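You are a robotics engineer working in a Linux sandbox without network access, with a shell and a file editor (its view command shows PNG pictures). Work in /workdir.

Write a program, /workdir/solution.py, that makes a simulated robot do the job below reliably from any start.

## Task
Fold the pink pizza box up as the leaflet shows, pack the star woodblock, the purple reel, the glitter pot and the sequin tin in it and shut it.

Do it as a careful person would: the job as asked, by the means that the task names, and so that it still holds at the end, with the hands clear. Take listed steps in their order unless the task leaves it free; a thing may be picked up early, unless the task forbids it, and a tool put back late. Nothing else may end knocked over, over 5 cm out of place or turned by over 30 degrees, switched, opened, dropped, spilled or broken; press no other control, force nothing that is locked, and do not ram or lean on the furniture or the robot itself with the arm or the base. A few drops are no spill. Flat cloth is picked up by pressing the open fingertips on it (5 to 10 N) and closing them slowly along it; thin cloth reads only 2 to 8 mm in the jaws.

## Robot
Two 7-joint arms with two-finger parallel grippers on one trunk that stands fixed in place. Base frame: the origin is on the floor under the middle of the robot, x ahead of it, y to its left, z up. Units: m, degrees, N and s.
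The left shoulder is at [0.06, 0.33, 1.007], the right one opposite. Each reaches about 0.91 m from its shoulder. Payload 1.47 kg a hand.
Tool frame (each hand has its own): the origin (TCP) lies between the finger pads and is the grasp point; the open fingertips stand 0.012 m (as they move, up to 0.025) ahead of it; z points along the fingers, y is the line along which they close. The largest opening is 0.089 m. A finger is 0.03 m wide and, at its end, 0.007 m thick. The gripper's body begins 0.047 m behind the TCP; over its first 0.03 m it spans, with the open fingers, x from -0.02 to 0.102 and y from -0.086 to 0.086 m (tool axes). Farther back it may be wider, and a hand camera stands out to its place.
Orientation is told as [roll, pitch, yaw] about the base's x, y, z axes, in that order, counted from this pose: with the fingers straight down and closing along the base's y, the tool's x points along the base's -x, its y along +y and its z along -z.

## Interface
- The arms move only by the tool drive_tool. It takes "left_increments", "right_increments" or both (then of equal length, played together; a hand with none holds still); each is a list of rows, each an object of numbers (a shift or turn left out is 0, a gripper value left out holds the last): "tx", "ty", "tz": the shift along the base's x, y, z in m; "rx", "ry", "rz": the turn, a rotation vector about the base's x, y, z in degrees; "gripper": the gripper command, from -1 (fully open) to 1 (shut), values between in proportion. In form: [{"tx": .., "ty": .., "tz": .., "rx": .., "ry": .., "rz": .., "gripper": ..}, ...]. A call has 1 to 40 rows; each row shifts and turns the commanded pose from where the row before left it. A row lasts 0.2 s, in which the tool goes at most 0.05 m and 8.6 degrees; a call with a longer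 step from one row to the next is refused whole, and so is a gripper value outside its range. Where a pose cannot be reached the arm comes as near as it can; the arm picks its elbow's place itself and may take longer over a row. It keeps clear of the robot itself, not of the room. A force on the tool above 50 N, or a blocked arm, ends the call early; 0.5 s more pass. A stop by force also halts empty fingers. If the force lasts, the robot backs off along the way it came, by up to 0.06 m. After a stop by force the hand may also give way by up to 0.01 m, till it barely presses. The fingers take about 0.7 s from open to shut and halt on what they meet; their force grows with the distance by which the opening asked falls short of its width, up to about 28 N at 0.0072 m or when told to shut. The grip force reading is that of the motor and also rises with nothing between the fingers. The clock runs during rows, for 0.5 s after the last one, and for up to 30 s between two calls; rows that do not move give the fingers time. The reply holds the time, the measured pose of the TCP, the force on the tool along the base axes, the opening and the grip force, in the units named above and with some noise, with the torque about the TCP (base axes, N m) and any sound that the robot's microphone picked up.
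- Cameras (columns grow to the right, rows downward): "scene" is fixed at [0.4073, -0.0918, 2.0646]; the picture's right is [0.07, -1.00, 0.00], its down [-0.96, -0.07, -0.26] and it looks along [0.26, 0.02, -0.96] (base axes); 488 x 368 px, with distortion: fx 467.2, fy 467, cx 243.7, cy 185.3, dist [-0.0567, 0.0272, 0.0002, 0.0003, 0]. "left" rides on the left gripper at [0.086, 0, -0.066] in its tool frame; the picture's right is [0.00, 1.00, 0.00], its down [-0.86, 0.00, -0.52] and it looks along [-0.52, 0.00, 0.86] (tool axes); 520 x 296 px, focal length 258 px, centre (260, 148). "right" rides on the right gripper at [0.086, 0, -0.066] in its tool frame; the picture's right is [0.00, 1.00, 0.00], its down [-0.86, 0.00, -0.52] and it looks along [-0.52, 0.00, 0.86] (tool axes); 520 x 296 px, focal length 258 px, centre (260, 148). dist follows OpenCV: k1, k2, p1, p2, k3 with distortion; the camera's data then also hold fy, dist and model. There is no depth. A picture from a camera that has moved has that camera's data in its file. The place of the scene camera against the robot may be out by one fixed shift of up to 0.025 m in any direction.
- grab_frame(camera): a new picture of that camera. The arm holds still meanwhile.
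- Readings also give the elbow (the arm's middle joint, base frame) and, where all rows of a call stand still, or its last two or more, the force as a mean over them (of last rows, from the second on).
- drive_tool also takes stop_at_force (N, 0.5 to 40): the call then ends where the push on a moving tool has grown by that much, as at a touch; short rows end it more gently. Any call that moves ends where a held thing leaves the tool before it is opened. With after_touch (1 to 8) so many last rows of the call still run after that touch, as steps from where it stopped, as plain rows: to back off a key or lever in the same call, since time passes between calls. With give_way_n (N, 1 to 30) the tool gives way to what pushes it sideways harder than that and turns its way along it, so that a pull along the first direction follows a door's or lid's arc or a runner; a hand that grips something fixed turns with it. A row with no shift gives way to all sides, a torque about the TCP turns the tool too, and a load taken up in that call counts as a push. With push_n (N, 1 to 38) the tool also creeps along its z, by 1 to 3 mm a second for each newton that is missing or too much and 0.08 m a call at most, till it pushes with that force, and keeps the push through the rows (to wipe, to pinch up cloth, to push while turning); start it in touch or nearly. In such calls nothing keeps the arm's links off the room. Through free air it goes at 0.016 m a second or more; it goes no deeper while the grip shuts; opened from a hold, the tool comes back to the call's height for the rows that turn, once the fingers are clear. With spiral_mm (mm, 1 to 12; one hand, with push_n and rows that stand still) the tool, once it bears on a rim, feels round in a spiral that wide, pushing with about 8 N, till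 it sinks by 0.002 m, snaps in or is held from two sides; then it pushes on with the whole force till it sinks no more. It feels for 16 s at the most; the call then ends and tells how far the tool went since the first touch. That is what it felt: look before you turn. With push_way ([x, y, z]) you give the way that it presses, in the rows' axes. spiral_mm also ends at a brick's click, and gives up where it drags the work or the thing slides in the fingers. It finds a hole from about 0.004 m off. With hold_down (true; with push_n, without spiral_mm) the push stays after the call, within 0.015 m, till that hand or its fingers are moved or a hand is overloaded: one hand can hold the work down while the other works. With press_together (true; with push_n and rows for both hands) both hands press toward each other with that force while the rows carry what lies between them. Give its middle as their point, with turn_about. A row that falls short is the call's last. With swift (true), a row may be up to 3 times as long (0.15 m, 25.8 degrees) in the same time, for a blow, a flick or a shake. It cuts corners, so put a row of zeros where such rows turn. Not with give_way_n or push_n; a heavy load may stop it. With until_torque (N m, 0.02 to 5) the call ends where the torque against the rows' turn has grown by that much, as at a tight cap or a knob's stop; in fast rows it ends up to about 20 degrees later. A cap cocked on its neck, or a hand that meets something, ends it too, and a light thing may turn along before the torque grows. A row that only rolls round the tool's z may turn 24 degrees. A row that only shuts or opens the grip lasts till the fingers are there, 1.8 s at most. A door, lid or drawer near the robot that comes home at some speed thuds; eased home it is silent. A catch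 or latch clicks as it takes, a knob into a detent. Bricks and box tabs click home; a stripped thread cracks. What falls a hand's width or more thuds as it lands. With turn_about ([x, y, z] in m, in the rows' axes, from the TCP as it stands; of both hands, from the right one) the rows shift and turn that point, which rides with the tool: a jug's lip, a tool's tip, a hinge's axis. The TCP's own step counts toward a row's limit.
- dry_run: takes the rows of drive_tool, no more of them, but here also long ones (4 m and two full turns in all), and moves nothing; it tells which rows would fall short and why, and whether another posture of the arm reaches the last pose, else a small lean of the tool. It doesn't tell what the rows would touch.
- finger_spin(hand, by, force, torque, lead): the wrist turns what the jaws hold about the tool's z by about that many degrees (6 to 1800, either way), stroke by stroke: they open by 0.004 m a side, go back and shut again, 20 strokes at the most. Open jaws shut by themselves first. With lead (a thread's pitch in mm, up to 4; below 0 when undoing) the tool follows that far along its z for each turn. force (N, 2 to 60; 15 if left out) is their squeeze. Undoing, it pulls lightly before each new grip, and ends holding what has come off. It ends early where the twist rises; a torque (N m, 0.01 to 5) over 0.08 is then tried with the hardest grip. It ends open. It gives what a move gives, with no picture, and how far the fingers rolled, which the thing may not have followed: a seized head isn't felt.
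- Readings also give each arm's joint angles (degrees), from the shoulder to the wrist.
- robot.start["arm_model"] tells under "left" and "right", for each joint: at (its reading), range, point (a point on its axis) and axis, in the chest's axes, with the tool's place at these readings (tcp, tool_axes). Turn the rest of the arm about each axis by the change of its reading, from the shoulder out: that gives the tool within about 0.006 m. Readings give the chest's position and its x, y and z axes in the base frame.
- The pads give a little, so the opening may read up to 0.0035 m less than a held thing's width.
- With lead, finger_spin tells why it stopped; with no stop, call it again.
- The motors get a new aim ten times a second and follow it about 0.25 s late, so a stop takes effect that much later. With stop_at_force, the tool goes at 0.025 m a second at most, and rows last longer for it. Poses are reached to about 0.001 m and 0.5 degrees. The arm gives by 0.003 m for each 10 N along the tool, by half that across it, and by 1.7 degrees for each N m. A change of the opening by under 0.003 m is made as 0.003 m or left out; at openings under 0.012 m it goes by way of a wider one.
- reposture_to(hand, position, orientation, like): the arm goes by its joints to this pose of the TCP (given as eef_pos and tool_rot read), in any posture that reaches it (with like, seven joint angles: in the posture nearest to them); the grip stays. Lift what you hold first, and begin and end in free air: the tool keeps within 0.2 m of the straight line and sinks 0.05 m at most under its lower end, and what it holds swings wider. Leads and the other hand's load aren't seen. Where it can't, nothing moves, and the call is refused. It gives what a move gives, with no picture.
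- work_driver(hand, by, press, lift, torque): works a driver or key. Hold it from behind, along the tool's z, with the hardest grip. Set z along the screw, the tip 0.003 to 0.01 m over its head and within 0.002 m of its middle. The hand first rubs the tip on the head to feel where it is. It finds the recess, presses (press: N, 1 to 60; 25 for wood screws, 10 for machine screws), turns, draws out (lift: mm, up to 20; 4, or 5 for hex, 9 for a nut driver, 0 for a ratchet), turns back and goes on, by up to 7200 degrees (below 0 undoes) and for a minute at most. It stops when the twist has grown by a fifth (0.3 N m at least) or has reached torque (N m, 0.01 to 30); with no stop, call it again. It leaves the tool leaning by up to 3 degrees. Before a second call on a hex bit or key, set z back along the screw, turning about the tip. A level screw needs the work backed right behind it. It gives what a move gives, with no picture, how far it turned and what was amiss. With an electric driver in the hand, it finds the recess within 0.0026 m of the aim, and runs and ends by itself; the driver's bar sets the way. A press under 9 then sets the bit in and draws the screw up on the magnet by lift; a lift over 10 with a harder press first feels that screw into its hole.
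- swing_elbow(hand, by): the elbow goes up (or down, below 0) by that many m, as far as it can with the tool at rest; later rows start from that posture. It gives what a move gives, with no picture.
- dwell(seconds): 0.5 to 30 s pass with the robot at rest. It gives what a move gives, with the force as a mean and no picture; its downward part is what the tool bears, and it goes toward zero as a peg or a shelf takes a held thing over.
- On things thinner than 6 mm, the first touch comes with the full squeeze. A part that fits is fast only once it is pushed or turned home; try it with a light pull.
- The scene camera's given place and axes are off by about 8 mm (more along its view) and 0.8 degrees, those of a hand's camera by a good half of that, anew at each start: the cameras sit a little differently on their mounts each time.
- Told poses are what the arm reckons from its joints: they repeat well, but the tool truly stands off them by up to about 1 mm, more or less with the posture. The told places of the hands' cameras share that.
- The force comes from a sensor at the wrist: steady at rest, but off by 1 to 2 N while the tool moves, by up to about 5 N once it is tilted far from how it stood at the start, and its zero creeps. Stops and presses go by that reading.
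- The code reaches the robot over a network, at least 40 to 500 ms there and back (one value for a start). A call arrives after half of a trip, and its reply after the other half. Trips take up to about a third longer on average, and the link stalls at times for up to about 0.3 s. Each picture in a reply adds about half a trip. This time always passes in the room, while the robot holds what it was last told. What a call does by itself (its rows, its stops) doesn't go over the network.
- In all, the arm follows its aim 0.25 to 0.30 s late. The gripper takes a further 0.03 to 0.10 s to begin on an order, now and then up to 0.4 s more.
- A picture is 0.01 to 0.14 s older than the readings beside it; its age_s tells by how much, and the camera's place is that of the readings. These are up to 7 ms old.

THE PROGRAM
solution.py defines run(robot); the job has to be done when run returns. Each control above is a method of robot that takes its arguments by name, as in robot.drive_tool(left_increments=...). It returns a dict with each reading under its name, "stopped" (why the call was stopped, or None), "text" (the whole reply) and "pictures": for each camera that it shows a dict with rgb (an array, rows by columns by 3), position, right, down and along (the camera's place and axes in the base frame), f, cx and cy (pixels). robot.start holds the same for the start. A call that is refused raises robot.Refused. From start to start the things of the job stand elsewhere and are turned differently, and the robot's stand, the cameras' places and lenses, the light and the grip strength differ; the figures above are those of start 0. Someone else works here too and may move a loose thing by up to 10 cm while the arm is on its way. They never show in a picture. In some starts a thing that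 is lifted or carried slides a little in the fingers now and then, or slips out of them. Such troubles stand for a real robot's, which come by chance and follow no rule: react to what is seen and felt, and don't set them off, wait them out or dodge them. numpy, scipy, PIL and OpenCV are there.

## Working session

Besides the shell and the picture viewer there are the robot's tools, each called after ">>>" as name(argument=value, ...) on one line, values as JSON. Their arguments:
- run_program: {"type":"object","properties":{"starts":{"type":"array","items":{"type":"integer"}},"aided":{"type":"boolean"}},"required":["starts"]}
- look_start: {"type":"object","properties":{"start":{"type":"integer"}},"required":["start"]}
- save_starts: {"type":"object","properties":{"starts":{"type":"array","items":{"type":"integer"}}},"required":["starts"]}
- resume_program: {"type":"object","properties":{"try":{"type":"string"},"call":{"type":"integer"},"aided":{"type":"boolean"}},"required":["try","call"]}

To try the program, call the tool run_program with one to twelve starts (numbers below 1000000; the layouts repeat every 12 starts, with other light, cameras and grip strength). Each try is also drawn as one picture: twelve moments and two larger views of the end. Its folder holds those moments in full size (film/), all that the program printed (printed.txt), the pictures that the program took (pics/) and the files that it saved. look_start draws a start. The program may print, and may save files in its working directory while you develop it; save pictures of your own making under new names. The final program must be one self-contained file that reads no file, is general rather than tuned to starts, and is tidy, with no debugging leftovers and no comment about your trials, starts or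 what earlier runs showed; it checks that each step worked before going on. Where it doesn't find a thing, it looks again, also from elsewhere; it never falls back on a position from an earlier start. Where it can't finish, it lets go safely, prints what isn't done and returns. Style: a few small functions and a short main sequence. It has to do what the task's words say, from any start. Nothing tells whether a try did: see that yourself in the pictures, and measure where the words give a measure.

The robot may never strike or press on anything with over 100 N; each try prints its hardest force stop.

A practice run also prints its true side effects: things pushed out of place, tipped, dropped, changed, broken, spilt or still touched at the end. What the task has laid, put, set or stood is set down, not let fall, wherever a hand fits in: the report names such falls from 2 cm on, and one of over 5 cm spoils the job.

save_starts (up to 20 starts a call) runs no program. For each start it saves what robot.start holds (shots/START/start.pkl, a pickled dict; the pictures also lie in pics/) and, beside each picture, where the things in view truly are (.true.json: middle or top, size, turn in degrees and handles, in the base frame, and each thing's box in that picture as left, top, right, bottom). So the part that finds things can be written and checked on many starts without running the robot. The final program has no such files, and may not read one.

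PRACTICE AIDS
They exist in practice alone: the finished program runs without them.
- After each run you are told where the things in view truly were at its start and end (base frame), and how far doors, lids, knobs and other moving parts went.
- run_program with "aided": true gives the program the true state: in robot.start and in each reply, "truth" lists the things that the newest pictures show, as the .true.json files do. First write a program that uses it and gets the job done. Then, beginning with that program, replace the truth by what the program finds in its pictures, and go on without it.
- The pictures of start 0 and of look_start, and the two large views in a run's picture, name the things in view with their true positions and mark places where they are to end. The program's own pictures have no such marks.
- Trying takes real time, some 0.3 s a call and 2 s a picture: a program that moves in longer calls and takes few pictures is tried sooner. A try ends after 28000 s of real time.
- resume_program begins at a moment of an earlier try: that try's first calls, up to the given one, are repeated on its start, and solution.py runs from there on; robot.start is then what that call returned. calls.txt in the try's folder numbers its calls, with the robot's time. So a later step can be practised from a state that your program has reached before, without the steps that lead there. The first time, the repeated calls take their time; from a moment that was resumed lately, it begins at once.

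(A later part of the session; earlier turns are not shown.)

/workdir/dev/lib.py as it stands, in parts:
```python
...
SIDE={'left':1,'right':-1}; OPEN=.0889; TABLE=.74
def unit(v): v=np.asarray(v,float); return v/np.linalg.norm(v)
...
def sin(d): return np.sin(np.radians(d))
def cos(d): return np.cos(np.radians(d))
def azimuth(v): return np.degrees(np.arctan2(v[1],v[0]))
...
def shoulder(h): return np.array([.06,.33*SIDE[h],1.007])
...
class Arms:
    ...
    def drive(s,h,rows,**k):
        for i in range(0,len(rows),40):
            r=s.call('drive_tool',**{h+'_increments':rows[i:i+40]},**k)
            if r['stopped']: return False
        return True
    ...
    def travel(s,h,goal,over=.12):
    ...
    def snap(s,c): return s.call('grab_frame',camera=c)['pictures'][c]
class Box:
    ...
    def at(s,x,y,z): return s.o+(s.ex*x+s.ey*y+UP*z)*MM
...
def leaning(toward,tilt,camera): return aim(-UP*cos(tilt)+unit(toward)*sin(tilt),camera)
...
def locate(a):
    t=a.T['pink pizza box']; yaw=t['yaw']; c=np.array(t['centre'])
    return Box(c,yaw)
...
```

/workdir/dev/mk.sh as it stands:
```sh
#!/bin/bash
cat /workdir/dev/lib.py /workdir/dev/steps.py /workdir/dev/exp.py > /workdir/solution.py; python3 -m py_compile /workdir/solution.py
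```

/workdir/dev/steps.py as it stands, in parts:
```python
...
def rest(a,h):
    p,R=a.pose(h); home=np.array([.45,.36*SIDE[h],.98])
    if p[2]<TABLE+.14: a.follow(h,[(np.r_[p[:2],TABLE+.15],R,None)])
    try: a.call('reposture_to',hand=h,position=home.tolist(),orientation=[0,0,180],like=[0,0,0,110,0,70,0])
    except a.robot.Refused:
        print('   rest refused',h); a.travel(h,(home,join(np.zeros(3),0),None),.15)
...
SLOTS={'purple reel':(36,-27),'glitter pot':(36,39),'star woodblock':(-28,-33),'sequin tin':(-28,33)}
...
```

View /workdir/a.png

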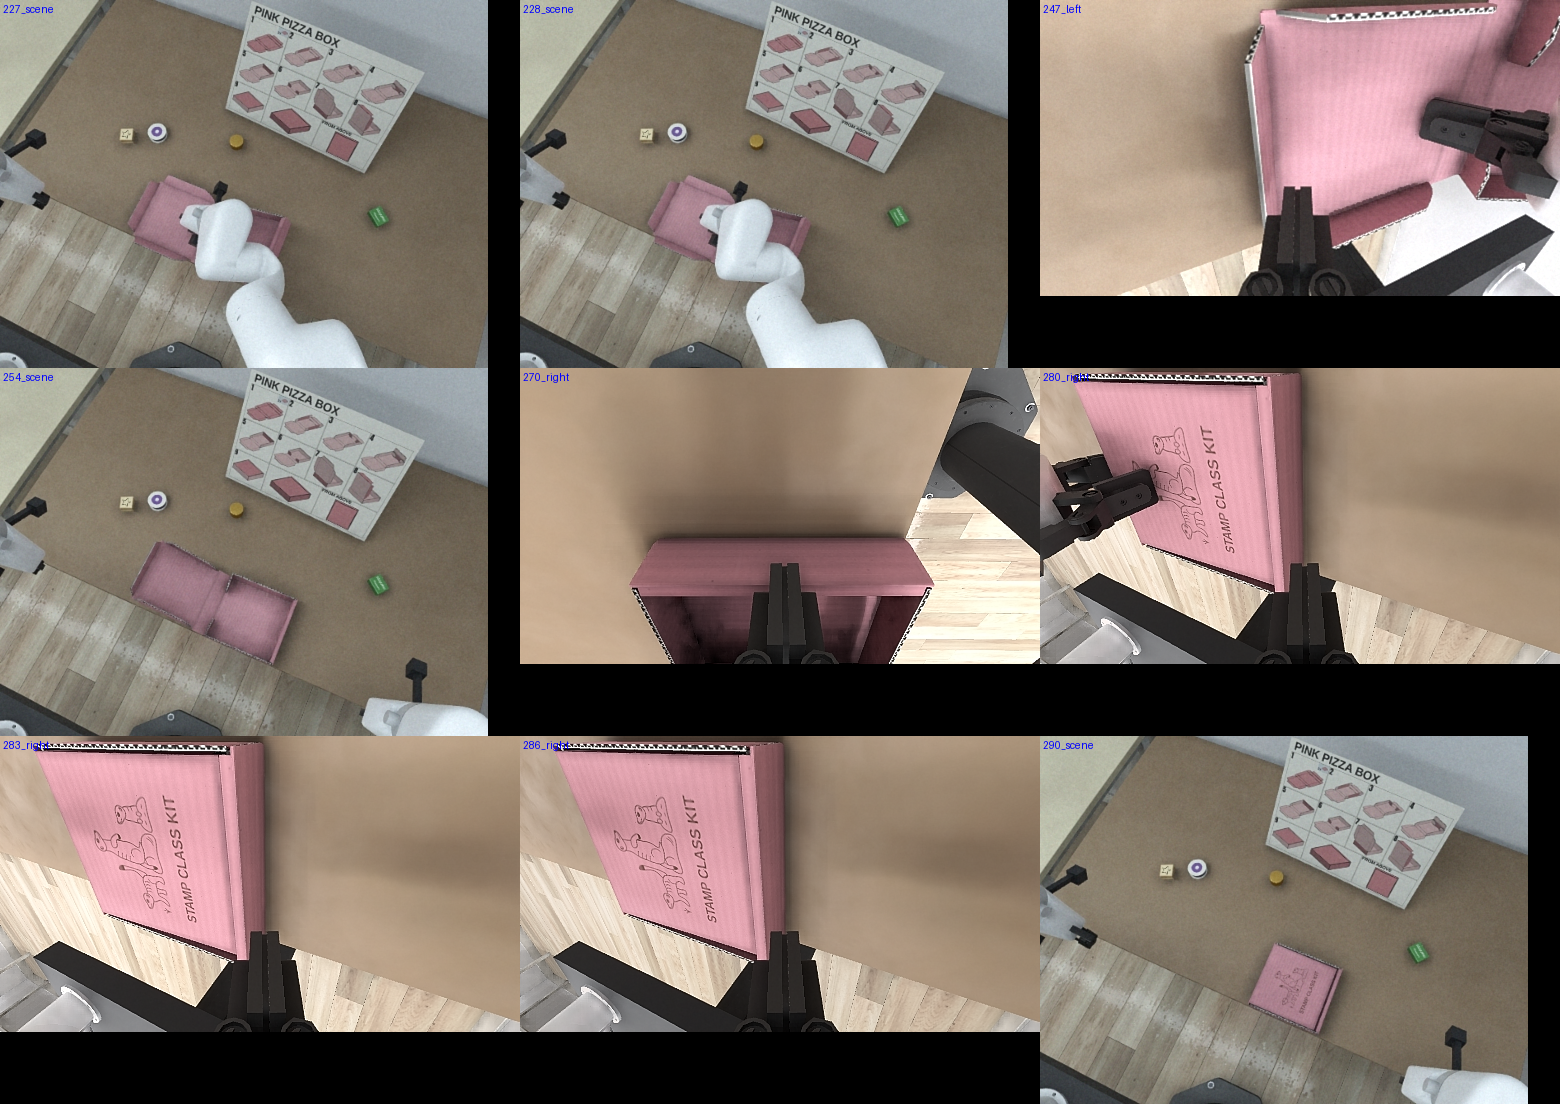

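```bash
cd /workdir; cp -r dev dev_old; cat > dev/exp.py <<'E'
def view(a,h,at,az,H):
    d=np.array([cos(az),sin(az),0]); R=leaning(d,31.2,d)
    try:
        a.travel(h,(np.r_[at[:2],TABLE+H]-R@[.086,0,-.066],R,0),.16); a.drive(h,[{}]); a.snap(h); print('view',a.n,h,at,az,a.r[h+'_joint angles'])
    except Failed: print('no view',h,at,az)
def run(robot):
    a=Arms(robot)
    for h in SIDE: rest(a,h)
    a.snap('scene'); box=locate(a); T=dict(a.T)
    for h in SIDE:
        for name in SLOTS:
            c=np.array(T[name]['centre'])
            if (c[1]>0)==(h=='left'):
                d=unit((c-shoulder(h))*[1,1,0]); view(a,h,c-d*.02,azimuth(d),.24)
        c=box.at(-30,70,0); s=SIDE[h]
        if np.linalg.norm((c-shoulder(h))[:2])<.75:
            for az,dy,H in ((0,0,.3),(-70*s,-.06*s,.27),(60*s,.1*s,.33)): view(a,h,c+[0,dy,0],az,H)
        rest(a,h)
E
dev/mk.sh
```

```text
(no output)
```

>>> run_program(starts=[0,1,2,3,4,5,6,7,8,9,10,11], aided=true)

```text
start 0: the program ran to its end; ended at 52 s after 31 calls; force stops 0; side effects: none; picture: runs/033_start0/film.png
truly, at the start (base frame, m): pink pizza box middle [0.672, -0.222, 0.741], turned 10.0 degrees; star woodblock middle [0.779, 0.016, 0.752], turned -37.0 degrees; pink pizza box inside top [0.672, -0.22, 0.743], turned 10.0 degrees; purple reel middle [0.697, 0.182, 0.75], turned -25.0 degrees; glitter pot middle [0.612, 0.229, 0.752], turned 99.0 degrees; sequin tin middle [0.882, -0.176, 0.75], turned -95.0 degrees; pink pizza box left back ear middle [0.554, -0.137, 0.741], turned to 0.0 degrees (shut 90.0, open 0.0); pink pizza box left side middle [0.573, -0.24, 0.741], turned to 0.0 degrees (shut 90.0, open 0.0); pink pizza box left lid wing middle [0.545, -0.033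, 0.741], turned to 0.0 degrees (shut 90.0, open 0.0); pink pizza box left front ear middle [0.592, -0.345, 0.741], turned to 0.0 degrees (shut 90.0, open 0.0); pink pizza box back wall middle [0.653, -0.118, 0.741], turned to -0.0 degrees (shut 90.0, open 0.0); pink pizza box lid middle [0.635, -0.019, 0.741], turned to 0.0 degrees (shut 90.0, open 0.0); pink pizza box lid flap middle [0.618, 0.075, 0.741], turned to 0.0 degrees (shut 90.0, open 0.0); pink pizza box front wall middle [0.691, -0.326, 0.741], turned to -0.0 degrees (shut 90.0, open 0.0); pink pizza box wall top middle [0.695, -0.348, 0.741], turned to 0.0 degrees (shut 90.0, open 0.0); pink pizza box inner wall middle [0.699, -0.37, 0.741], turned to 0.0 degrees (shut 90.0, open 0.0)
truly, at the end (base frame, m): pink pizza box middle [0.672, -0.222, 0.741], turned 10.0 degrees; star woodblock middle [0.779, 0.016, 0.752], turned -37.0 degrees; pink pizza box inside top [0.672, -0.22, 0.743], turned 10.0 degrees; purple reel middle [0.697, 0.182, 0.75], turned -25.0 degrees; glitter pot middle [0.612, 0.229, 0.752], turned 99.0 degrees; sequin tin middle [0.882, -0.176, 0.75], turned -95.0 degrees; pink pizza box left front ear middle [0.592, -0.345, 0.741], turned to 0.0 degrees (shut 90.0, open 0.0); pink pizza box left side middle [0.573, -0.24, 0.741], turned to 0.0 degrees (shut 90.0, open 0.0); pink pizza box front wall middle [0.691, -0.326, 0.741], turned to -0.0 degrees (shut 90.0, open 0.0); pink pizza box wall top middle [0.695, -0.348, 0.741], turned to 0.0 degrees (shut 90.0, open 0.0); pink pizza box left back ear middle [0.554, -0.137, 0.741], turned to 0.0 degrees (shut 90.0, open 0.0); pink pizza box inner wall middle [0.699, -0.37, 0.741], turned to 0.0 degrees (shut 90.0, open 0.0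); pink pizza box back wall middle [0.653, -0.118, 0.741], turned to -0.0 degrees (shut 90.0, open 0.0); pink pizza box lid flap middle [0.618, 0.075, 0.741], turned to 0.0 degrees (shut 90.0, open 0.0); pink pizza box left lid wing middle [0.545, -0.033, 0.741], turned to 0.0 degrees (shut 90.0, open 0.0); pink pizza box right front ear middle [0.79, -0.309, 0.741], turned to 0.0 degrees (shut 90.0, open 0.0)
truly, parts that move: pink pizza box left back ear turns from 90 (shut) to 0 (open) degrees: 0 at the start, 0 to 0 on the way, 0 at the end; pink pizza box left side turns from 90 (shut) to 0 (open) degrees: 0 at the start, 0 to 0 on the way, 0 at the end; pink pizza box left lid wing turns from 90 (shut) to 0 (open) degrees: 0 at the start, 0 to 0 on the way, 0 at the end; pink pizza box left front ear turns from 90 (shut) to 0 (open) degrees: 0 at the start, 0 to 0 on the way, 0 at the end; pink pizza box back wall turns from 90 (shut) to 0 (open) degrees: -0 at the start, -0 to -0 on the way, -0 at the end; pink pizza box lid turns from 90 (shut) to 0 (open) degrees: 0 at the start, 0 to 0 on the way, 0 at the end; pink pizza box lid flap turns from 90 (shut) to 0 (open) degrees: 0 at the start, 0 to 0 on the way, 0 at the end; pink pizza box front wall turns from 90 (shut) to 0 (open) degrees: -0 at the start, -0 to -0 on the way, -0 at the end
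view 7 left [0.6775 0.1865 0.75  ] -13.079985798504675 [9.1, 16.0, 3.6, 126.5, -4.0, 6.2, 3.3]
view 11 left [0.5923 0.2326 0.752 ] -10.36877224023102 [5.6, 1.4, 4.5, 146.3, -2.2, 0.9, 1.9]
view 15 left [0.7607 0.024  0.752 ] -23.59174366690997 [14.8, 37.4, 9.9, 92.6, -13.8, 19.2, 9.1]
view 21 right [ 0.8623 -0.1797  0.75  ] 10.611238091036745 [8.2, 47.8, 3.3, 73.9, -4.0, 27.2, 2.0]
view 24 right [ 0.6303 -0.1583  0.74  ] 0 [31.2, 3.9, -12.6, 128.8, -27.7, 20.0, 42.8]
view 27 right [ 0.6303 -0.0983  0.74  ] 70 [4.9, 16.9, 8.2, 112.2, 38.8, 40.0, -85.3]
view 30 right [ 0.6303 -0.2583  0.74  ] -60 [39.0, 14.2, -19.4, 105.1, -30.4, 59.4, 95.5]

start 1: the program ran to its end; ended at 67 s after 39 calls; force stops 0; side effects: none; picture: runs/033_start1/film.png
truly, at the start (base frame, m): pink pizza box middle [0.639, 0.068, 0.741], turned -179.0 degrees; star woodblock middle [0.714, 0.363, 0.752], turned -156.0 degrees; pink pizza box inside top [0.639, 0.066, 0.743], turned -179.0 degrees; purple reel middle [0.757, 0.292, 0.75], turned -75.0 degrees; glitter pot middle [0.816, 0.082, 0.752], turned -32.0 degrees; sequin tin middle [0.772, -0.332, 0.75], turned -131.0 degrees; pink pizza box inner wall middle [0.636, 0.218, 0.741], turned to 0.0 degrees (shut 90.0, open 0.0); pink pizza box wall top middle [0.636, 0.196, 0.741], turned to 0.0 degrees (shut 90.0, open 0.0); pink pizza box front wall middle [0.637, 0.174, 0.741], turned to -0.0 degrees (shut 90.0, open 0.0); pink pizza box right front ear middle [0.536, 0.173, 0.741], turned to 0.0 degrees (shut 90.0, open 0.0); pink pizza box right back ear middle [0.541, -0.039, 0.741], turned to 0.0 degrees (shut 90.0, open 0.0); pink pizza box left front ear middle [0.737, 0.177, 0.741], turned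 to 0.0 degrees (shut 90.0, open 0.0); pink pizza box right lid wing middle [0.552, -0.143, 0.741], turned to 0.0 degrees (shut 90.0, open 0.0); pink pizza box right side middle [0.538, 0.066, 0.741], turned to 0.0 degrees (shut 90.0, open 0.0); pink pizza box lid middle [0.643, -0.138, 0.741], turned to 0.0 degrees (shut 90.0, open 0.0); pink pizza box back wall middle [0.641, -0.038, 0.741], turned to -0.0 degrees (shut 90.0, open 0.0)
truly, at the end (base frame, m): pink pizza box middle [0.639, 0.068, 0.741], turned -179.0 degrees; star woodblock middle [0.714, 0.363, 0.752], turned -156.0 degrees; pink pizza box inside top [0.639, 0.066, 0.743], turned -179.0 degrees; purple reel middle [0.757, 0.292, 0.75], turned -75.0 degrees; glitter pot middle [0.816, 0.082, 0.752], turned -32.0 degrees; sequin tin middle [0.772, -0.332, 0.75], turned -131.0 degrees; pink pizza box right front ear middle [0.536, 0.173, 0.741], turned to 0.0 degrees (shut 90.0, open 0.0); pink pizza box lid flap middle [0.645, -0.234, 0.741], turned to 0.0 degrees (shut 90.0, open 0.0); pink pizza box inner wall middle [0.636, 0.218, 0.741], turned to 0.0 degrees (shut 90.0, open 0.0); pink pizza box right lid wing middle [0.552, -0.143, 0.741], turned to 0.0 degrees (shut 90.0, open 0.0); pink pizza box wall top middle [0.636, 0.196, 0.741], turned to 0.0 degrees (shut 90.0, open 0.0); pink pizza box front wall middle [0.637, 0.174, 0.741], turned to -0.0 degrees (shut 90.0, open 0.0); pink pizza box lid middle [0.643, -0.138, 0.741], turned to 0.0 degrees (shut 90.0, open 0.0); pink pizza box right side middle [0.538, 0.066, 0.741], turned to 0.0 degrees (shut 90.0, open 0.0); pink pizza box right back ear middle [0.541, -0.039, 0.741], turned to 0.0 degrees (shut 90.0, open 0.0); pink pizza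 box left front ear middle [0.737, 0.177, 0.741], turned to 0.0 degrees (shut 90.0, open 0.0)
truly, parts that move: pink pizza box inner wall turns from 90 (shut) to 0 (open) degrees: 0 at the start, 0 to 0 on the way, 0 at the end; pink pizza box wall top turns from 90 (shut) to 0 (open) degrees: 0 at the start, 0 to 0 on the way, 0 at the end; pink pizza box front wall turns from 90 (shut) to 0 (open) degrees: -0 at the start, -0 to -0 on the way, -0 at the end; pink pizza box right front ear turns from 90 (shut) to 0 (open) degrees: 0 at the start, 0 to 0 on the way, 0 at the end; pink pizza box right back ear turns from 90 (shut) to 0 (open) degrees: 0 at the start, 0 to 0 on the way, 0 at the end; pink pizza box left front ear turns from 90 (shut) to 0 (open) degrees: 0 at the start, 0 to 0 on the way, 0 at the end; pink pizza box right lid wing turns from 90 (shut) to 0 (open) degrees: 0 at the start, 0 to 0 on the way, 0 at the end; pink pizza box right side turns from 90 (shut) to 0 (open) degrees: 0 at the start, 0 to 0 on the way, 0 at the end
view 7 left [0.737  0.2931 0.75  ] -3.120640286051309 [0.8, 22.7, 2.1, 116.4, -3.3, 9.3, 2.5]
view 11 left [0.797  0.0882 0.752 ] -18.161680086517162 [13.5, 39.3, 5.4, 88.9, -7.5, 20.6, 4.7]
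view 15 left [0.694 0.362 0.752] 2.8886215498429553 [-3.2, 16.1, 0.2, 126.3, -1.3, 6.3, 1.0]
view 18 left [ 0.6102 -0.0025  0.74  ] 0 [38.6, 14.1, -2.2, 113.4, -35.3, 31.4, 63.9]
view 21 left [ 0.6102 -0.0625  0.74  ] -70 [-3.1, 27.5, 36.6, 106.5, 10.2, 27.8, -51.2]
view 24 left [0.6102 0.0975 0.74  ] 60 [43.3, 26.9, -6.8, 84.8, -29.2, 74.5, 106.4]
view 29 right [ 0.752  -0.3319  0.75  ] -0.16094277757841244 [0.4, 24.9, -0.6, 112.6, 0.1, 11.3, 0.0]
view 32 right [ 0.6102 -0.0025  0.74  ] 0 [46.8, 13.9, -11.2, 114.2, -31.8, 30.3, 61.3]
view 35 right [0.6102 0.0575 0.74  ] 70 [3.3, 25.3, 28.7, 106.7, 19.1, 28.6, -57.6]
view 38 right [ 0.6102 -0.1025  0.74  ] -60 [48.2, 26.2, -13.6, 86.5, -26.3, 72.9, 104.3]

start 2: the program ran to its end; ended at 62 s after 40 calls; force stops 0; side effects: none; picture: runs/033_start2/film.png
truly, at the start (base frame, m): pink pizza box middle [0.643, -0.013, 0.741], turned 165.0 degrees; star woodblock middle [0.639, 0.229, 0.752], turned 118.0 degrees; pink pizza box inside top [0.643, -0.014, 0.743], turned 165.0 degrees; purple reel middle [0.882, 0.126, 0.75], turned 174.0 degrees; glitter pot middle [0.77, -0.177, 0.752], turned 107.0 degrees; sequin tin middle [0.763, -0.376, 0.75], turned -67.0 degrees; pink pizza box lid flap middle [0.564, -0.304, 0.741], turned to 0.0 degrees (shut 90.0, open 0.0); pink pizza box lid middle [0.589, -0.212, 0.741], turned to 0.0 degrees (shut 90.0, open 0.0); pink pizza box right lid wing middle [0.5, -0.19, 0.741], turned to 0.0 degrees (shut 90.0, open 0.0); pink pizza box left lid wing middle [0.677, -0.238, 0.741], turned to 0.0 degrees (shut 90.0, open 0.0); pink pizza box right front ear middle [0.575, 0.117, 0.741], turned to 0.0 degrees (shut 90.0, open 0.0); pink pizza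 box back wall middle [0.616, -0.115, 0.741], turned to -0.0 degrees (shut 90.0, open 0.0); pink pizza box right back ear middle [0.519, -0.088, 0.741], turned to 0.0 degrees (shut 90.0, open 0.0); pink pizza box right side middle [0.546, 0.014, 0.741], turned to 0.0 degrees (shut 90.0, open 0.0); pink pizza box left back ear middle [0.713, -0.14, 0.741], turned to 0.0 degrees (shut 90.0, open 0.0); pink pizza box inner wall middle [0.683, 0.132, 0.741], turned to 0.0 degrees (shut 90.0, open 0.0)
truly, at the end (base frame, m): pink pizza box middle [0.643, -0.013, 0.741], turned 165.0 degrees; star woodblock middle [0.639, 0.229, 0.752], turned 118.0 degrees; pink pizza box inside top [0.643, -0.014, 0.743], turned 165.0 degrees; purple reel middle [0.882, 0.126, 0.75], turned 174.0 degrees; glitter pot middle [0.77, -0.177, 0.752], turned 107.0 degrees; sequin tin middle [0.763, -0.376, 0.75], turned -67.0 degrees; pink pizza box lid flap middle [0.564, -0.304, 0.741], turned to 0.0 degrees (shut 90.0, open 0.0); pink pizza box right lid wing middle [0.5, -0.19, 0.741], turned to 0.0 degrees (shut 90.0, open 0.0); pink pizza box lid middle [0.589, -0.212, 0.741], turned to 0.0 degrees (shut 90.0, open 0.0); pink pizza box left lid wing middle [0.677, -0.238, 0.741], turned to 0.0 degrees (shut 90.0, open 0.0); pink pizza box right front ear middle [0.575, 0.117, 0.741], turned to 0.0 degrees (shut 90.0, open 0.0); pink pizza box right back ear middle [0.519, -0.088, 0.741], turned to 0.0 degrees (shut 90.0, open 0.0); pink pizza box back wall middle [0.616, -0.115, 0.741], turned to -0.0 degrees (shut 90.0, open 0.0); pink pizza box inner wall middle [0.683, 0.132, 0.741], turned to 0.0 degrees (shut 90.0, open 0.0); pink pizza box wall top middle [0.677, 0.111, 0.741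], turned to 0.0 degrees (shut 90.0, open 0.0); pink pizza box left back ear middle [0.713, -0.14, 0.741], turned to 0.0 degrees (shut 90.0, open 0.0)
truly, parts that move: pink pizza box lid flap turns from 90 (shut) to 0 (open) degrees: 0 at the start, 0 to 0 on the way, 0 at the end; pink pizza box lid turns from 90 (shut) to 0 (open) degrees: 0 at the start, 0 to 0 on the way, 0 at the end; pink pizza box right lid wing turns from 90 (shut) to 0 (open) degrees: 0 at the start, 0 to 0 on the way, 0 at the end; pink pizza box left lid wing turns from 90 (shut) to 0 (open) degrees: 0 at the start, 0 to 0 on the way, 0 at the end; pink pizza box right front ear turns from 90 (shut) to 0 (open) degrees: 0 at the start, 0 to 0 on the way, 0 at the end; pink pizza box back wall turns from 90 (shut) to 0 (open) degrees: -0 at the start, -0 to -0 on the way, -0 at the end; pink pizza box right back ear turns from 90 (shut) to 0 (open) degrees: 0 at the start, 0 to 0 on the way, 0 at the end; pink pizza box right side turns from 90 (shut) to 0 (open) degrees: 0 at the start, 0 to 0 on the way, 0 at the end
view 7 left [0.8626 0.1308 0.75  ] -13.937797208254239 [11.9, 50.4, 3.0, 69.5, -4.4, 28.8, 2.4]
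view 11 left [0.6193 0.2324 0.752 ] -9.895037350619972 [6.6, 5.8, 2.9, 140.6, -2.6, 2.6, 2.2]
view 14 left [ 0.5959 -0.0729  0.74  ] 0 [37.2, 20.7, 7.7, 103.2, -39.9, 39.4, 71.4]
view 17 left [ 0.5959 -0.1329  0.74  ] -70 [-3.5, 36.6, 46.0, 100.6, -13.9, 27.0, -28.5]
      corrected [-0.   0.5 -0.1] [0.3 0.2 0.2]
view 21 left [0.5959 0.0271 0.74  ] 60 [43.3, 35.6, 1.5, 70.6, -31.1, 84.1, 110.8]
view 26 right [ 0.7504 -0.1812  0.752 ] 12.160873919879023 [8.7, 27.3, 3.4, 108.8, -5.6, 12.8, 4.3]
view 30 right [ 0.743  -0.3747  0.75  ] -3.743746748217609 [-4.0, 23.7, 0.3, 114.4, -0.3, 10.9, 0.1]
view 33 right [ 0.5959 -0.0729  0.74  ] 0 [34.5, 4.6, -4.9, 126.2, -35.1, 25.7, 58.7]
view 36 right [ 0.5959 -0.0129  0.74  ] 70 [5.2, 16.2, 19.3, 115.7, 34.4, 31.5, -74.0]
view 39 right [ 0.5959 -0.1729  0.74  ] -60 [40.3, 15.7, -9.4, 101.4, -31.5, 67.1, 104.5]

start 3: the program ran to its end; ended at 72 s after 39 calls; force stops 0; side effects: none; picture: runs/033_start3/film.png
truly, at the start (base frame, m): pink pizza box middle [0.607, -0.03, 0.741], turned -172.0 degrees; star woodblock middle [0.625, 0.287, 0.752], turned 32.0 degrees; pink pizza box inside top [0.607, -0.032, 0.743], turned -172.0 degrees; purple reel middle [0.716, 0.243, 0.75], turned -120.0 degrees; glitter pot middle [0.527, 0.218, 0.752], turned -147.0 degrees; sequin tin middle [0.8, -0.225, 0.75], turned -98.0 degrees; pink pizza box right back ear middle [0.521, -0.147, 0.741], turned to 0.0 degrees (shut 90.0, open 0.0); pink pizza box right side middle [0.507, -0.043, 0.741], turned to 0.0 degrees (shut 90.0, open 0.0); pink pizza box right lid wing middle [0.544, -0.249, 0.741], turned to 0.0 degrees (shut 90.0, open 0.0); pink pizza box back wall middle [0.621, -0.135, 0.741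], turned to -0.0 degrees (shut 90.0, open 0.0); pink pizza box lid middle [0.634, -0.234, 0.741], turned to 0.0 degrees (shut 90.0, open 0.0); pink pizza box right front ear middle [0.493, 0.062, 0.741], turned to 0.0 degrees (shut 90.0, open 0.0); pink pizza box lid flap middle [0.647, -0.33, 0.741], turned to 0.0 degrees (shut 90.0, open 0.0); pink pizza box inner wall middle [0.587, 0.119, 0.741], turned to 0.0 degrees (shut 90.0, open 0.0); pink pizza box front wall middle [0.593, 0.075, 0.741], turned to -0.0 degrees (shut 90.0, open 0.0); pink pizza box wall top middle [0.59, 0.097, 0.741], turned to 0.0 degrees (shut 90.0, open 0.0)
truly, at the end (base frame, m): pink pizza box middle [0.607, -0.03, 0.741], turned -172.0 degrees; star woodblock middle [0.625, 0.287, 0.752], turned 32.0 degrees; pink pizza box inside top [0.607, -0.032, 0.743], turned -172.0 degrees; purple reel middle [0.716, 0.243, 0.75], turned -120.0 degrees; glitter pot middle [0.527, 0.218, 0.752], turned -147.0 degrees; sequin tin middle [0.8, -0.225, 0.75], turned -98.0 degrees; pink pizza box right lid wing middle [0.544, -0.249, 0.741], turned to 0.0 degrees (shut 90.0, open 0.0); pink pizza box lid flap middle [0.647, -0.33, 0.741], turned to 0.0 degrees (shut 90.0, open 0.0); pink pizza box lid middle [0.634, -0.234, 0.741], turned to 0.0 degrees (shut 90.0, open 0.0); pink pizza box right back ear middle [0.521, -0.147, 0.741], turned to 0.0 degrees (shut 90.0, open 0.0); pink pizza box inner wall middle [0.587, 0.119, 0.741], turned to 0.0 degrees (shut 90.0, open 0.0); pink pizza box back wall middle [0.621, -0.135, 0.741], turned to -0.0 degrees (shut 90.0, open 0.0); pink pizza box wall top middle [0.59, 0.097, 0.741], turned to 0.0 degrees (shut 90.0, open 0.0); pink pizza box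 right front ear middle [0.493, 0.062, 0.741], turned to 0.0 degrees (shut 90.0, open 0.0); pink pizza box left lid wing middle [0.725, -0.225, 0.741], turned to 0.0 degrees (shut 90.0, open 0.0); pink pizza box front wall middle [0.593, 0.075, 0.741], turned to -0.0 degrees (shut 90.0, open 0.0)
truly, parts that move: pink pizza box right back ear turns from 90 (shut) to 0 (open) degrees: 0 at the start, 0 to 0 on the way, 0 at the end; pink pizza box right side turns from 90 (shut) to 0 (open) degrees: 0 at the start, 0 to 0 on the way, 0 at the end; pink pizza box right lid wing turns from 90 (shut) to 0 (open) degrees: 0 at the start, 0 to 0 on the way, 0 at the end; pink pizza box back wall turns from 90 (shut) to 0 (open) degrees: -0 at the start, -0 to -0 on the way, -0 at the end; pink pizza box lid turns from 90 (shut) to 0 (open) degrees: 0 at the start, 0 to 0 on the way, 0 at the end; pink pizza box right front ear turns from 90 (shut) to 0 (open) degrees: 0 at the start, 0 to 0 on the way, 0 at the end; pink pizza box lid flap turns from 90 (shut) to 0 (open) degrees: 0 at the start, 0 to 0 on the way, 0 at the end; pink pizza box inner wall turns from 90 (shut) to 0 (open) degrees: 0 at the start, 0 to 0 on the way, 0 at the end
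view 7 left [0.6962 0.2456 0.75  ] -7.554592400819683 [5.2, 17.1, 1.9, 124.7, -4.7, 6.9, 4.0]
view 11 left [0.5076 0.2227 0.752 ] -13.48645235765465 [8.9, -12.9, 7.1, 161.7, 10.4, 0.1, -7.5]
view 15 left [0.6051 0.2885 0.752 ] -4.352173871305839 [-2.1, 2.3, 6.3, 144.7, -0.6, 2.1, 0.5]
view 18 left [ 0.587  -0.1035  0.74  ] 0 [28.5, 25.3, 22.4, 97.6, -46.8, 46.2, 76.8]
view 21 left [ 0.587  -0.1635  0.74  ] -70 [-5.7, 43.8, 53.8, 96.7, -30.6, 29.9, -15.4]
view 24 left [ 0.587  -0.0035  0.74  ] 60 [40.7, 39.7, 10.6, 64.1, -35.9, 88.8, 114.2]
view 29 right [ 0.7802 -0.2278  0.75  ] 8.0758963348383 [5.4, 30.7, 2.8, 103.0, -3.3, 15.3, 1.9]
view 32 right [ 0.587  -0.1035  0.74  ] 0 [37.1, 0.7, -10.4, 131.4, -36.1, 23.3, 57.3]
view 35 right [ 0.587  -0.0435  0.74  ] 70 [17.7, 12.4, 2.9, 118.9, 41.8, 34.8, -81.7]
view 38 right [ 0.587  -0.2035  0.74  ] -60 [44.3, 11.3, -15.9, 107.6, -31.5, 64.2, 103.3]

start 4: the program ran to its end; ended at 50 s after 31 calls; force stops 0; side effects: none; picture: runs/033_start4/film.png
truly, at the start (base frame, m): pink pizza box middle [0.642, -0.334, 0.741], turned 6.0 degrees; star woodblock middle [0.638, 0.179, 0.752], turned 124.0 degrees; pink pizza box inside top [0.642, -0.332, 0.743], turned 6.0 degrees; purple reel middle [0.868, 0.13, 0.75], turned -111.0 degrees; glitter pot middle [0.821, -0.206, 0.752], turned 76.0 degrees; sequin tin middle [0.718, -0.56, 0.75], turned -7.0 degrees; black thumb nut middle [0.59, 0.815, 0.747], turned -90.0 degrees; feed block middle [0.685, 0.78, 0.762], turned -87.0 degrees; black thumb nut middle [0.59, 0.875, 0.747], turned -90.0 degrees; white side block middle [0.685, 0.86, 0.755], turned -90.0 degrees; black side block middle [0.685, 0.92, 0.753], turned -94.0 degrees
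truly, at the end (base frame, m): pink pizza box middle [0.642, -0.334, 0.741], turned 6.0 degrees; star woodblock middle [0.638, 0.179, 0.752], turned 124.0 degrees; pink pizza box inside top [0.642, -0.332, 0.743], turned 6.0 degrees; purple reel middle [0.868, 0.13, 0.75], turned -111.0 degrees; glitter pot middle [0.821, -0.206, 0.752], turned 76.0 degrees; sequin tin middle [0.718, -0.56, 0.75], turned -7.0 degrees; pink pizza box left side middle [0.542, -0.344, 0.741], turned to 0.0 degrees (shut 90.0, open 0.0); pink pizza box left back ear middle [0.532, -0.239, 0.741], turned to 0.0 degrees (shut 90.0, open 0.0); pink pizza box front wall middle [0.653, -0.439, 0.741], turned to -0.0 degrees (shut 90.0, open 0.0); pink pizza box back wall middle [0.631, -0.228, 0.741], turned to -0.0 degrees (shut 90.0, open 0.0); pink pizza box wall top middle [0.655, -0.461, 0.741], turned to 0.0 degrees (shut 90.0, open 0.0); pink pizza box left lid wing middle [0.53, -0.135, 0.741], turned to 0.0 degrees (shut 90.0, open 0.0); pink pizza box inner wall middle [0.658, -0.483, 0.741], turned to 0.0 degrees (shut 90.0, open 0.0); pink pizza box lid middle [0.621, -0.128, 0.741], turned to 0.0 degrees (shut 90.0, open 0.0); pink pizza box right side middle [0.742, -0.323, 0.741], turned to 0.0 degrees (shut 90.0, open 0.0); pink pizza box right front ear middle [0.753, -0.429, 0.741], turned to 0.0 degrees (shut 90.0, open 0.0)
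truly, parts that move: pink pizza box left side turns from 90 (shut) to 0 (open) degrees: 0 at the start, 0 to 0 on the way, 0 at the end; pink pizza box left front ear turns from 90 (shut) to 0 (open) degrees: 0 at the start, 0 to 0 on the way, 0 at the end; pink pizza box left back ear turns from 90 (shut) to 0 (open) degrees: 0 at the start, 0 to 0 on the way, 0 at the end; pink pizza box front wall turns from 90 (shut) to 0 (open) degrees: -0 at the start, -0 to -0 on the way, -0 at the end; pink pizza box back wall turns from 90 (shut) to 0 (open) degrees: -0 at the start, -0 to -0 on the way, -0 at the end; pink pizza box wall top turns from 90 (shut) to 0 (open) degrees: 0 at the start, 0 to 0 on the way, 0 at the end; pink pizza box left lid wing turns from 90 (shut) to 0 (open) degrees: 0 at the start, 0 to 0 on the way, 0 at the end; pink pizza box inner wall turns from 90 (shut) to 0 (open) degrees: 0 at the start, 0 to 0 on the way, 0 at the end
view 7 left [0.8486 0.1348 0.75  ] -13.902687114220553 [11.5, 47.0, 3.3, 75.4, -4.3, 26.3, 2.1]
view 11 left [0.6186 0.1841 0.752 ] -14.641048558048968 [9.0, 7.4, 5.4, 138.7, -1.2, 2.7, 0.7]
view 17 right [ 0.8013 -0.2092  0.752 ] 9.254641187570032 [6.5, 34.8, 3.0, 96.7, -4.7, 17.3, 3.2]
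view 21 right [ 0.6991 -0.5534  0.75  ] -19.26677102229176 [-15.3, 22.5, -3.8, 116.4, 4.2, 9.9, -3.0]
view 24 right [ 0.6048 -0.2675  0.74  ] 0 [2.8, -5.5, 3.9, 141.1, -12.9, 13.9, 18.3]
view 27 right [ 0.6048 -0.2075  0.74  ] 70 [2.9, 10.9, -3.0, 118.6, 42.0, 47.5, -98.2]
view 30 right [ 0.6048 -0.3675  0.74  ] -60 [20.8, 3.7, -11.4, 118.5, -36.8, 52.2, 91.1]

start 5: the program ran to its end; ended at 59 s after 39 calls; force stops 0; side effects: none; picture: runs/033_start5/film.png
truly, at the start (base frame, m): pink pizza box middle [0.649, -0.044, 0.741], turned 169.0 degrees; star woodblock middle [0.541, 0.157, 0.752], turned 64.0 degrees; pink pizza box inside top [0.649, -0.045, 0.743], turned 169.0 degrees; purple reel middle [0.678, 0.229, 0.75], turned 84.0 degrees; glitter pot middle [0.571, 0.236, 0.752], turned 162.0 degrees; sequin tin middle [0.823, -0.414, 0.75], turned 61.0 degrees; pink pizza box right lid wing middle [0.518, -0.23, 0.741], turned to 0.0 degrees (shut 90.0, open 0.0); pink pizza box lid middle [0.608, -0.246, 0.741], turned to 0.0 degrees (shut 90.0, open 0.0); pink pizza box right back ear middle [0.53, -0.127, 0.741], turned to 0.0 degrees (shut 90.0, open 0.0); pink pizza box back wall middle [0.628, -0.147, 0.741], turned to -0.0 degrees (shut 90.0, open 0.0); pink pizza box lid flap middle [0.589, -0.34, 0.741], turned to 0.0 degrees (shut 90.0, open 0.0); pink pizza box left lid wing middle [0.697, -0.267, 0.741], turned to 0.0 degrees (shut 90.0, open 0.0); pink pizza box right side middle [0.55, -0.024, 0.741], turned to 0.0 degrees (shut 90.0, open 0.0); pink pizza box left back ear middle [0.726, -0.167, 0.741], turned to 0.0 degrees (shut 90.0, open 0.0); pink pizza box left side middle [0.748, -0.064, 0.741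], turned to 0.0 degrees (shut 90.0, open 0.0); pink pizza box right front ear middle [0.572, 0.081, 0.741], turned to 0.0 degrees (shut 90.0, open 0.0)
truly, at the end (base frame, m): pink pizza box middle [0.649, -0.044, 0.741], turned 169.0 degrees; star woodblock middle [0.541, 0.157, 0.752], turned 64.0 degrees; pink pizza box inside top [0.649, -0.045, 0.743], turned 169.0 degrees; purple reel middle [0.678, 0.229, 0.75], turned 84.0 degrees; glitter pot middle [0.571, 0.236, 0.752], turned 162.0 degrees; sequin tin middle [0.823, -0.414, 0.75], turned 61.0 degrees; pink pizza box lid flap middle [0.589, -0.34, 0.741], turned to 0.0 degrees (shut 90.0, open 0.0); pink pizza box right lid wing middle [0.518, -0.23, 0.741], turned to 0.0 degrees (shut 90.0, open 0.0); pink pizza box lid middle [0.608, -0.246, 0.741], turned to 0.0 degrees (shut 90.0, open 0.0); pink pizza box right back ear middle [0.53, -0.127, 0.741], turned to 0.0 degrees (shut 90.0, open 0.0); pink pizza box left lid wing middle [0.697, -0.267, 0.741], turned to 0.0 degrees (shut 90.0, open 0.0); pink pizza box back wall middle [0.628, -0.147, 0.741], turned to -0.0 degrees (shut 90.0, open 0.0); pink pizza box right front ear middle [0.572, 0.081, 0.741], turned to 0.0 degrees (shut 90.0, open 0.0); pink pizza box left back ear middle [0.726, -0.167, 0.741], turned to 0.0 degrees (shut 90.0, open 0.0); pink pizza box inner wall middle [0.679, 0.103, 0.741], turned to 0.0 degrees (shut 90.0, open 0.0); pink pizza box right side middle [0.55, -0.024, 0.741], turned to 0.0 degrees (shut 90.0, open 0.0)
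truly, parts that move: pink pizza box right lid wing turns from 90 (shut) to 0 (open) degrees: 0 at the start, 0 to 0 on the way, 0 at the end; pink pizza box lid turns from 90 (shut) to 0 (open) degrees: 0 at the start, 0 to 0 on the way, 0 at the end; pink pizza box right back ear turns from 90 (shut) to 0 (open) degrees: 0 at the start, 0 to 0 on the way, 0 at the end; pink pizza box back wall turns from 90 (shut) to 0 (open) degrees: -0 at the start, -0 to -0 on the way, -0 at the end; pink pizza box lid flap turns from 90 (shut) to 0 (open) degrees: 0 at the start, 0 to 0 on the way, 0 at the end; pink pizza box left lid wing turns from 90 (shut) to 0 (open) degrees: 0 at the start, 0 to 0 on the way, 0 at the end; pink pizza box right side turns from 90 (shut) to 0 (open) degrees: 0 at the start, 0 to 0 on the way, 0 at the end; pink pizza box left back ear turns from 90 (shut) to 0 (open) degrees: 0 at the start, 0 to 0 on the way, 0 at the end
view 7 left [0.6583 0.2322 0.75  ] -9.281816280098196 [5.7, 11.7, 3.1, 132.5, -4.0, 4.7, 3.2]
view 11 left [0.5513 0.2396 0.752 ] -10.423205631470735 [7.7, -5.4, 3.8, 154.4, 5.5, -0.3, -4.4]
view 15 left [0.5222 0.1638 0.752 ] -19.782002321876845 [14.2, -7.1, 7.1, 155.9, 7.0, 0.2, -5.7]
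view 18 left [ 0.6062 -0.107   0.74  ] 0 [18.0, 31.0, 35.5, 93.0, -55.1, 50.8, 79.0]
view 21 left [ 0.6062 -0.167   0.74  ] -70 [-8.5, 52.7, 61.5, 90.3, -43.7, 36.3, -9.4]
view 24 left [ 0.6062 -0.007   0.74  ] 60 [35.0, 46.0, 21.5, 55.2, -43.7, 93.7, 114.0]
view 29 right [ 0.8031 -0.4118  0.75  ] -6.282492088161381 [-5.6, 34.0, -0.8, 97.8, 1.2, 16.8, -0.9]
view 32 right [ 0.6062 -0.107   0.74  ] 0 [35.4, 3.5, -10.0, 128.2, -33.4, 23.4, 53.6]
view 35 right [ 0.6062 -0.047   0.74  ] 70 [8.5, 15.5, 11.3, 115.3, 38.5, 35.0, -80.3]
view 38 right [ 0.6062 -0.207   0.74  ] -60 [41.2, 14.0, -14.7, 104.0, -30.7, 64.1, 101.2]

start 6: the program ran to its end; ended at 60 s after 39 calls; force stops 0; side effects: none; picture: runs/033_start6/film.png
truly, at the start (base frame, m): pink pizza box middle [0.62, -0.09, 0.741], turned 175.0 degrees; star woodblock middle [0.877, 0.156, 0.752], turned 82.0 degrees; pink pizza box inside top [0.62, -0.092, 0.743], turned 175.0 degrees; purple reel middle [0.771, 0.192, 0.75], turned -97.0 degrees; glitter pot middle [0.777, 0.093, 0.752], turned -122.0 degrees; sequin tin middle [0.813, -0.281, 0.75], turned -20.0 degrees; pink pizza box right back ear middle [0.512, -0.187, 0.741], turned to 0.0 degrees (shut 90.0, open 0.0); pink pizza box right side middle [0.52, -0.082, 0.741], turned to 0.0 degrees (shut 90.0, open 0.0); pink pizza box right lid wing middle [0.513, -0.291, 0.741], turned to 0.0 degrees (shut 90.0, open 0.0); pink pizza box back wall middle [0.612, -0.195, 0.741], turned to -0.0 degrees (shut 90.0, open 0.0); pink pizza box right front ear middle [0.529, 0.024, 0.741], turned to 0.0 degrees (shut 90.0, open 0.0); pink pizza box lid middle [0.604, -0.296, 0.741], turned to 0.0 degrees (shut 90.0, open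 0.0); pink pizza box front wall middle [0.629, 0.015, 0.741], turned to -0.0 degrees (shut 90.0, open 0.0); pink pizza box inner wall middle [0.632, 0.06, 0.741], turned to 0.0 degrees (shut 90.0, open 0.0); pink pizza box wall top middle [0.631, 0.038, 0.741], turned to 0.0 degrees (shut 90.0, open 0.0); pink pizza box left back ear middle [0.712, -0.203, 0.741], turned to 0.0 degrees (shut 90.0, open 0.0)
truly, at the end (base frame, m): pink pizza box middle [0.62, -0.09, 0.741], turned 175.0 degrees; star woodblock middle [0.877, 0.156, 0.752], turned 82.0 degrees; pink pizza box inside top [0.62, -0.092, 0.743], turned 175.0 degrees; purple reel middle [0.771, 0.192, 0.75], turned -97.0 degrees; glitter pot middle [0.777, 0.093, 0.752], turned -122.0 degrees; sequin tin middle [0.813, -0.281, 0.75], turned -20.0 degrees; pink pizza box right lid wing middle [0.513, -0.291, 0.741], turned to 0.0 degrees (shut 90.0, open 0.0); pink pizza box lid flap middle [0.596, -0.391, 0.741], turned to 0.0 degrees (shut 90.0, open 0.0); pink pizza box lid middle [0.604, -0.296, 0.741], turned to 0.0 degrees (shut 90.0, open 0.0); pink pizza box right back ear middle [0.512, -0.187, 0.741], turned to 0.0 degrees (shut 90.0, open 0.0); pink pizza box back wall middle [0.612, -0.195, 0.741], turned to -0.0 degrees (shut 90.0, open 0.0); pink pizza box left lid wing middle [0.695, -0.306, 0.741], turned to 0.0 degrees (shut 90.0, open 0.0); pink pizza box right side middle [0.52, -0.082, 0.741], turned to 0.0 degrees (shut 90.0, open 0.0); pink pizza box left back ear middle [0.712, -0.203, 0.741], turned to 0.0 degrees (shut 90.0, open 0.0); pink pizza box right front ear middle [0.529, 0.024, 0.741], turned to 0.0 degrees (shut 90.0, open 0.0); pink pizza box inner wall middle [0.632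, 0.06, 0.741], turned to 0.0 degrees (shut 90.0, open 0.0)
truly, parts that move: pink pizza box right back ear turns from 90 (shut) to 0 (open) degrees: 0 at the start, 0 to 0 on the way, 0 at the end; pink pizza box right side turns from 90 (shut) to 0 (open) degrees: 0 at the start, 0 to 0 on the way, 0 at the end; pink pizza box right lid wing turns from 90 (shut) to 0 (open) degrees: 0 at the start, 0 to 0 on the way, 0 at the end; pink pizza box back wall turns from 90 (shut) to 0 (open) degrees: -0 at the start, -0 to -0 on the way, -0 at the end; pink pizza box right front ear turns from 90 (shut) to 0 (open) degrees: 0 at the start, 0 to 0 on the way, 0 at the end; pink pizza box lid turns from 90 (shut) to 0 (open) degrees: 0 at the start, 0 to 0 on the way, 0 at the end; pink pizza box front wall turns from 90 (shut) to 0 (open) degrees: -0 at the start, -0 to -0 on the way, -0 at the end; pink pizza box inner wall turns from 90 (shut) to 0 (open) degrees: 0 at the start, 0 to 0 on the way, 0 at the end
view 7 left [0.7514 0.1958 0.75  ] -10.984127328826377 [8.4, 27.0, 2.6, 109.2, -2.9, 12.6, 2.3]
view 11 left [0.758  0.0993 0.752 ] -18.290989880850006 [14.6, 32.0, 3.9, 101.0, -5.5, 16.0, 3.7]
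view 15 left [0.8574 0.1602 0.752 ] -12.022897859447369 [10.1, 47.5, 2.6, 74.8, -3.5, 26.6, 2.1]
view 18 left [ 0.584  -0.1571  0.74  ] 0 [61.0, 31.3, -12.8, 88.0, -25.2, 43.8, 66.6]
view 21 left [ 0.584  -0.2171  0.74  ] -70 [20.6, 38.5, 27.6, 89.0, -2.6, 27.9, -29.4]
view 24 left [ 0.584  -0.0571  0.74  ] 60 [57.4, 54.5, -17.9, 40.6, -15.6, 94.8, 105.5]
view 29 right [ 0.793  -0.2823  0.75  ] 3.72316129711668 [2.2, 31.8, 1.6, 101.5, -2.4, 15.5, 1.7]
view 32 right [ 0.584  -0.1571  0.74  ] 0 [27.7, -3.9, -7.2, 137.1, -32.9, 20.5, 48.9]
view 35 right [ 0.584  -0.0971  0.74  ] 70 [22.6, 9.4, -8.9, 122.0, 45.8, 39.4, -89.7]
view 38 right [ 0.584  -0.2571  0.74  ] -60 [41.2, 6.5, -18.3, 114.1, -33.6, 60.2, 100.1]

start 7: the program ran to its end; ended at 52 s after 32 calls; force stops 0; side effects: none; picture: runs/033_start7/film.png
truly, at the start (base frame, m): pink pizza box middle [0.596, -0.262, 0.741], turned 173.0 degrees; star woodblock middle [0.82, -0.131, 0.752], turned 144.0 degrees; pink pizza box inside top [0.596, -0.264, 0.743], turned 173.0 degrees; purple reel middle [0.911, -0.153, 0.75], turned -7.0 degrees; glitter pot middle [0.736, 0.069, 0.752], turned -3.0 degrees; sequin tin middle [0.778, -0.337, 0.75], turned 136.0 degrees; pink pizza box right back ear middle [0.484, -0.354, 0.741], turned to 0.0 degrees (shut 90.0, open 0.0); pink pizza box right lid wing middle [0.481, -0.459, 0.741], turned to 0.0 degrees (shut 90.0, open 0.0); pink pizza box back wall middle [0.584, -0.367, 0.741], turned to -0.0 degrees (shut 90.0, open 0.0); pink pizza box right side middle [0.496, -0.25, 0.741], turned to 0.0 degrees (shut 90.0, open 0.0); pink pizza box lid middle [0.572, -0.467, 0.741], turned to 0.0 degrees (shut 90.0, open 0.0); pink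 pizza box left back ear middle [0.683, -0.378, 0.741], turned to 0.0 degrees (shut 90.0, open 0.0); pink pizza box right front ear middle [0.509, -0.144, 0.741], turned to 0.0 degrees (shut 90.0, open 0.0); pink pizza box lid flap middle [0.56, -0.562, 0.741], turned to 0.0 degrees (shut 90.0, open 0.0); pink pizza box left lid wing middle [0.662, -0.481, 0.741], turned to 0.0 degrees (shut 90.0, open 0.0); pink pizza box inner wall middle [0.614, -0.113, 0.741], turned to 0.0 degrees (shut 90.0, open 0.0)
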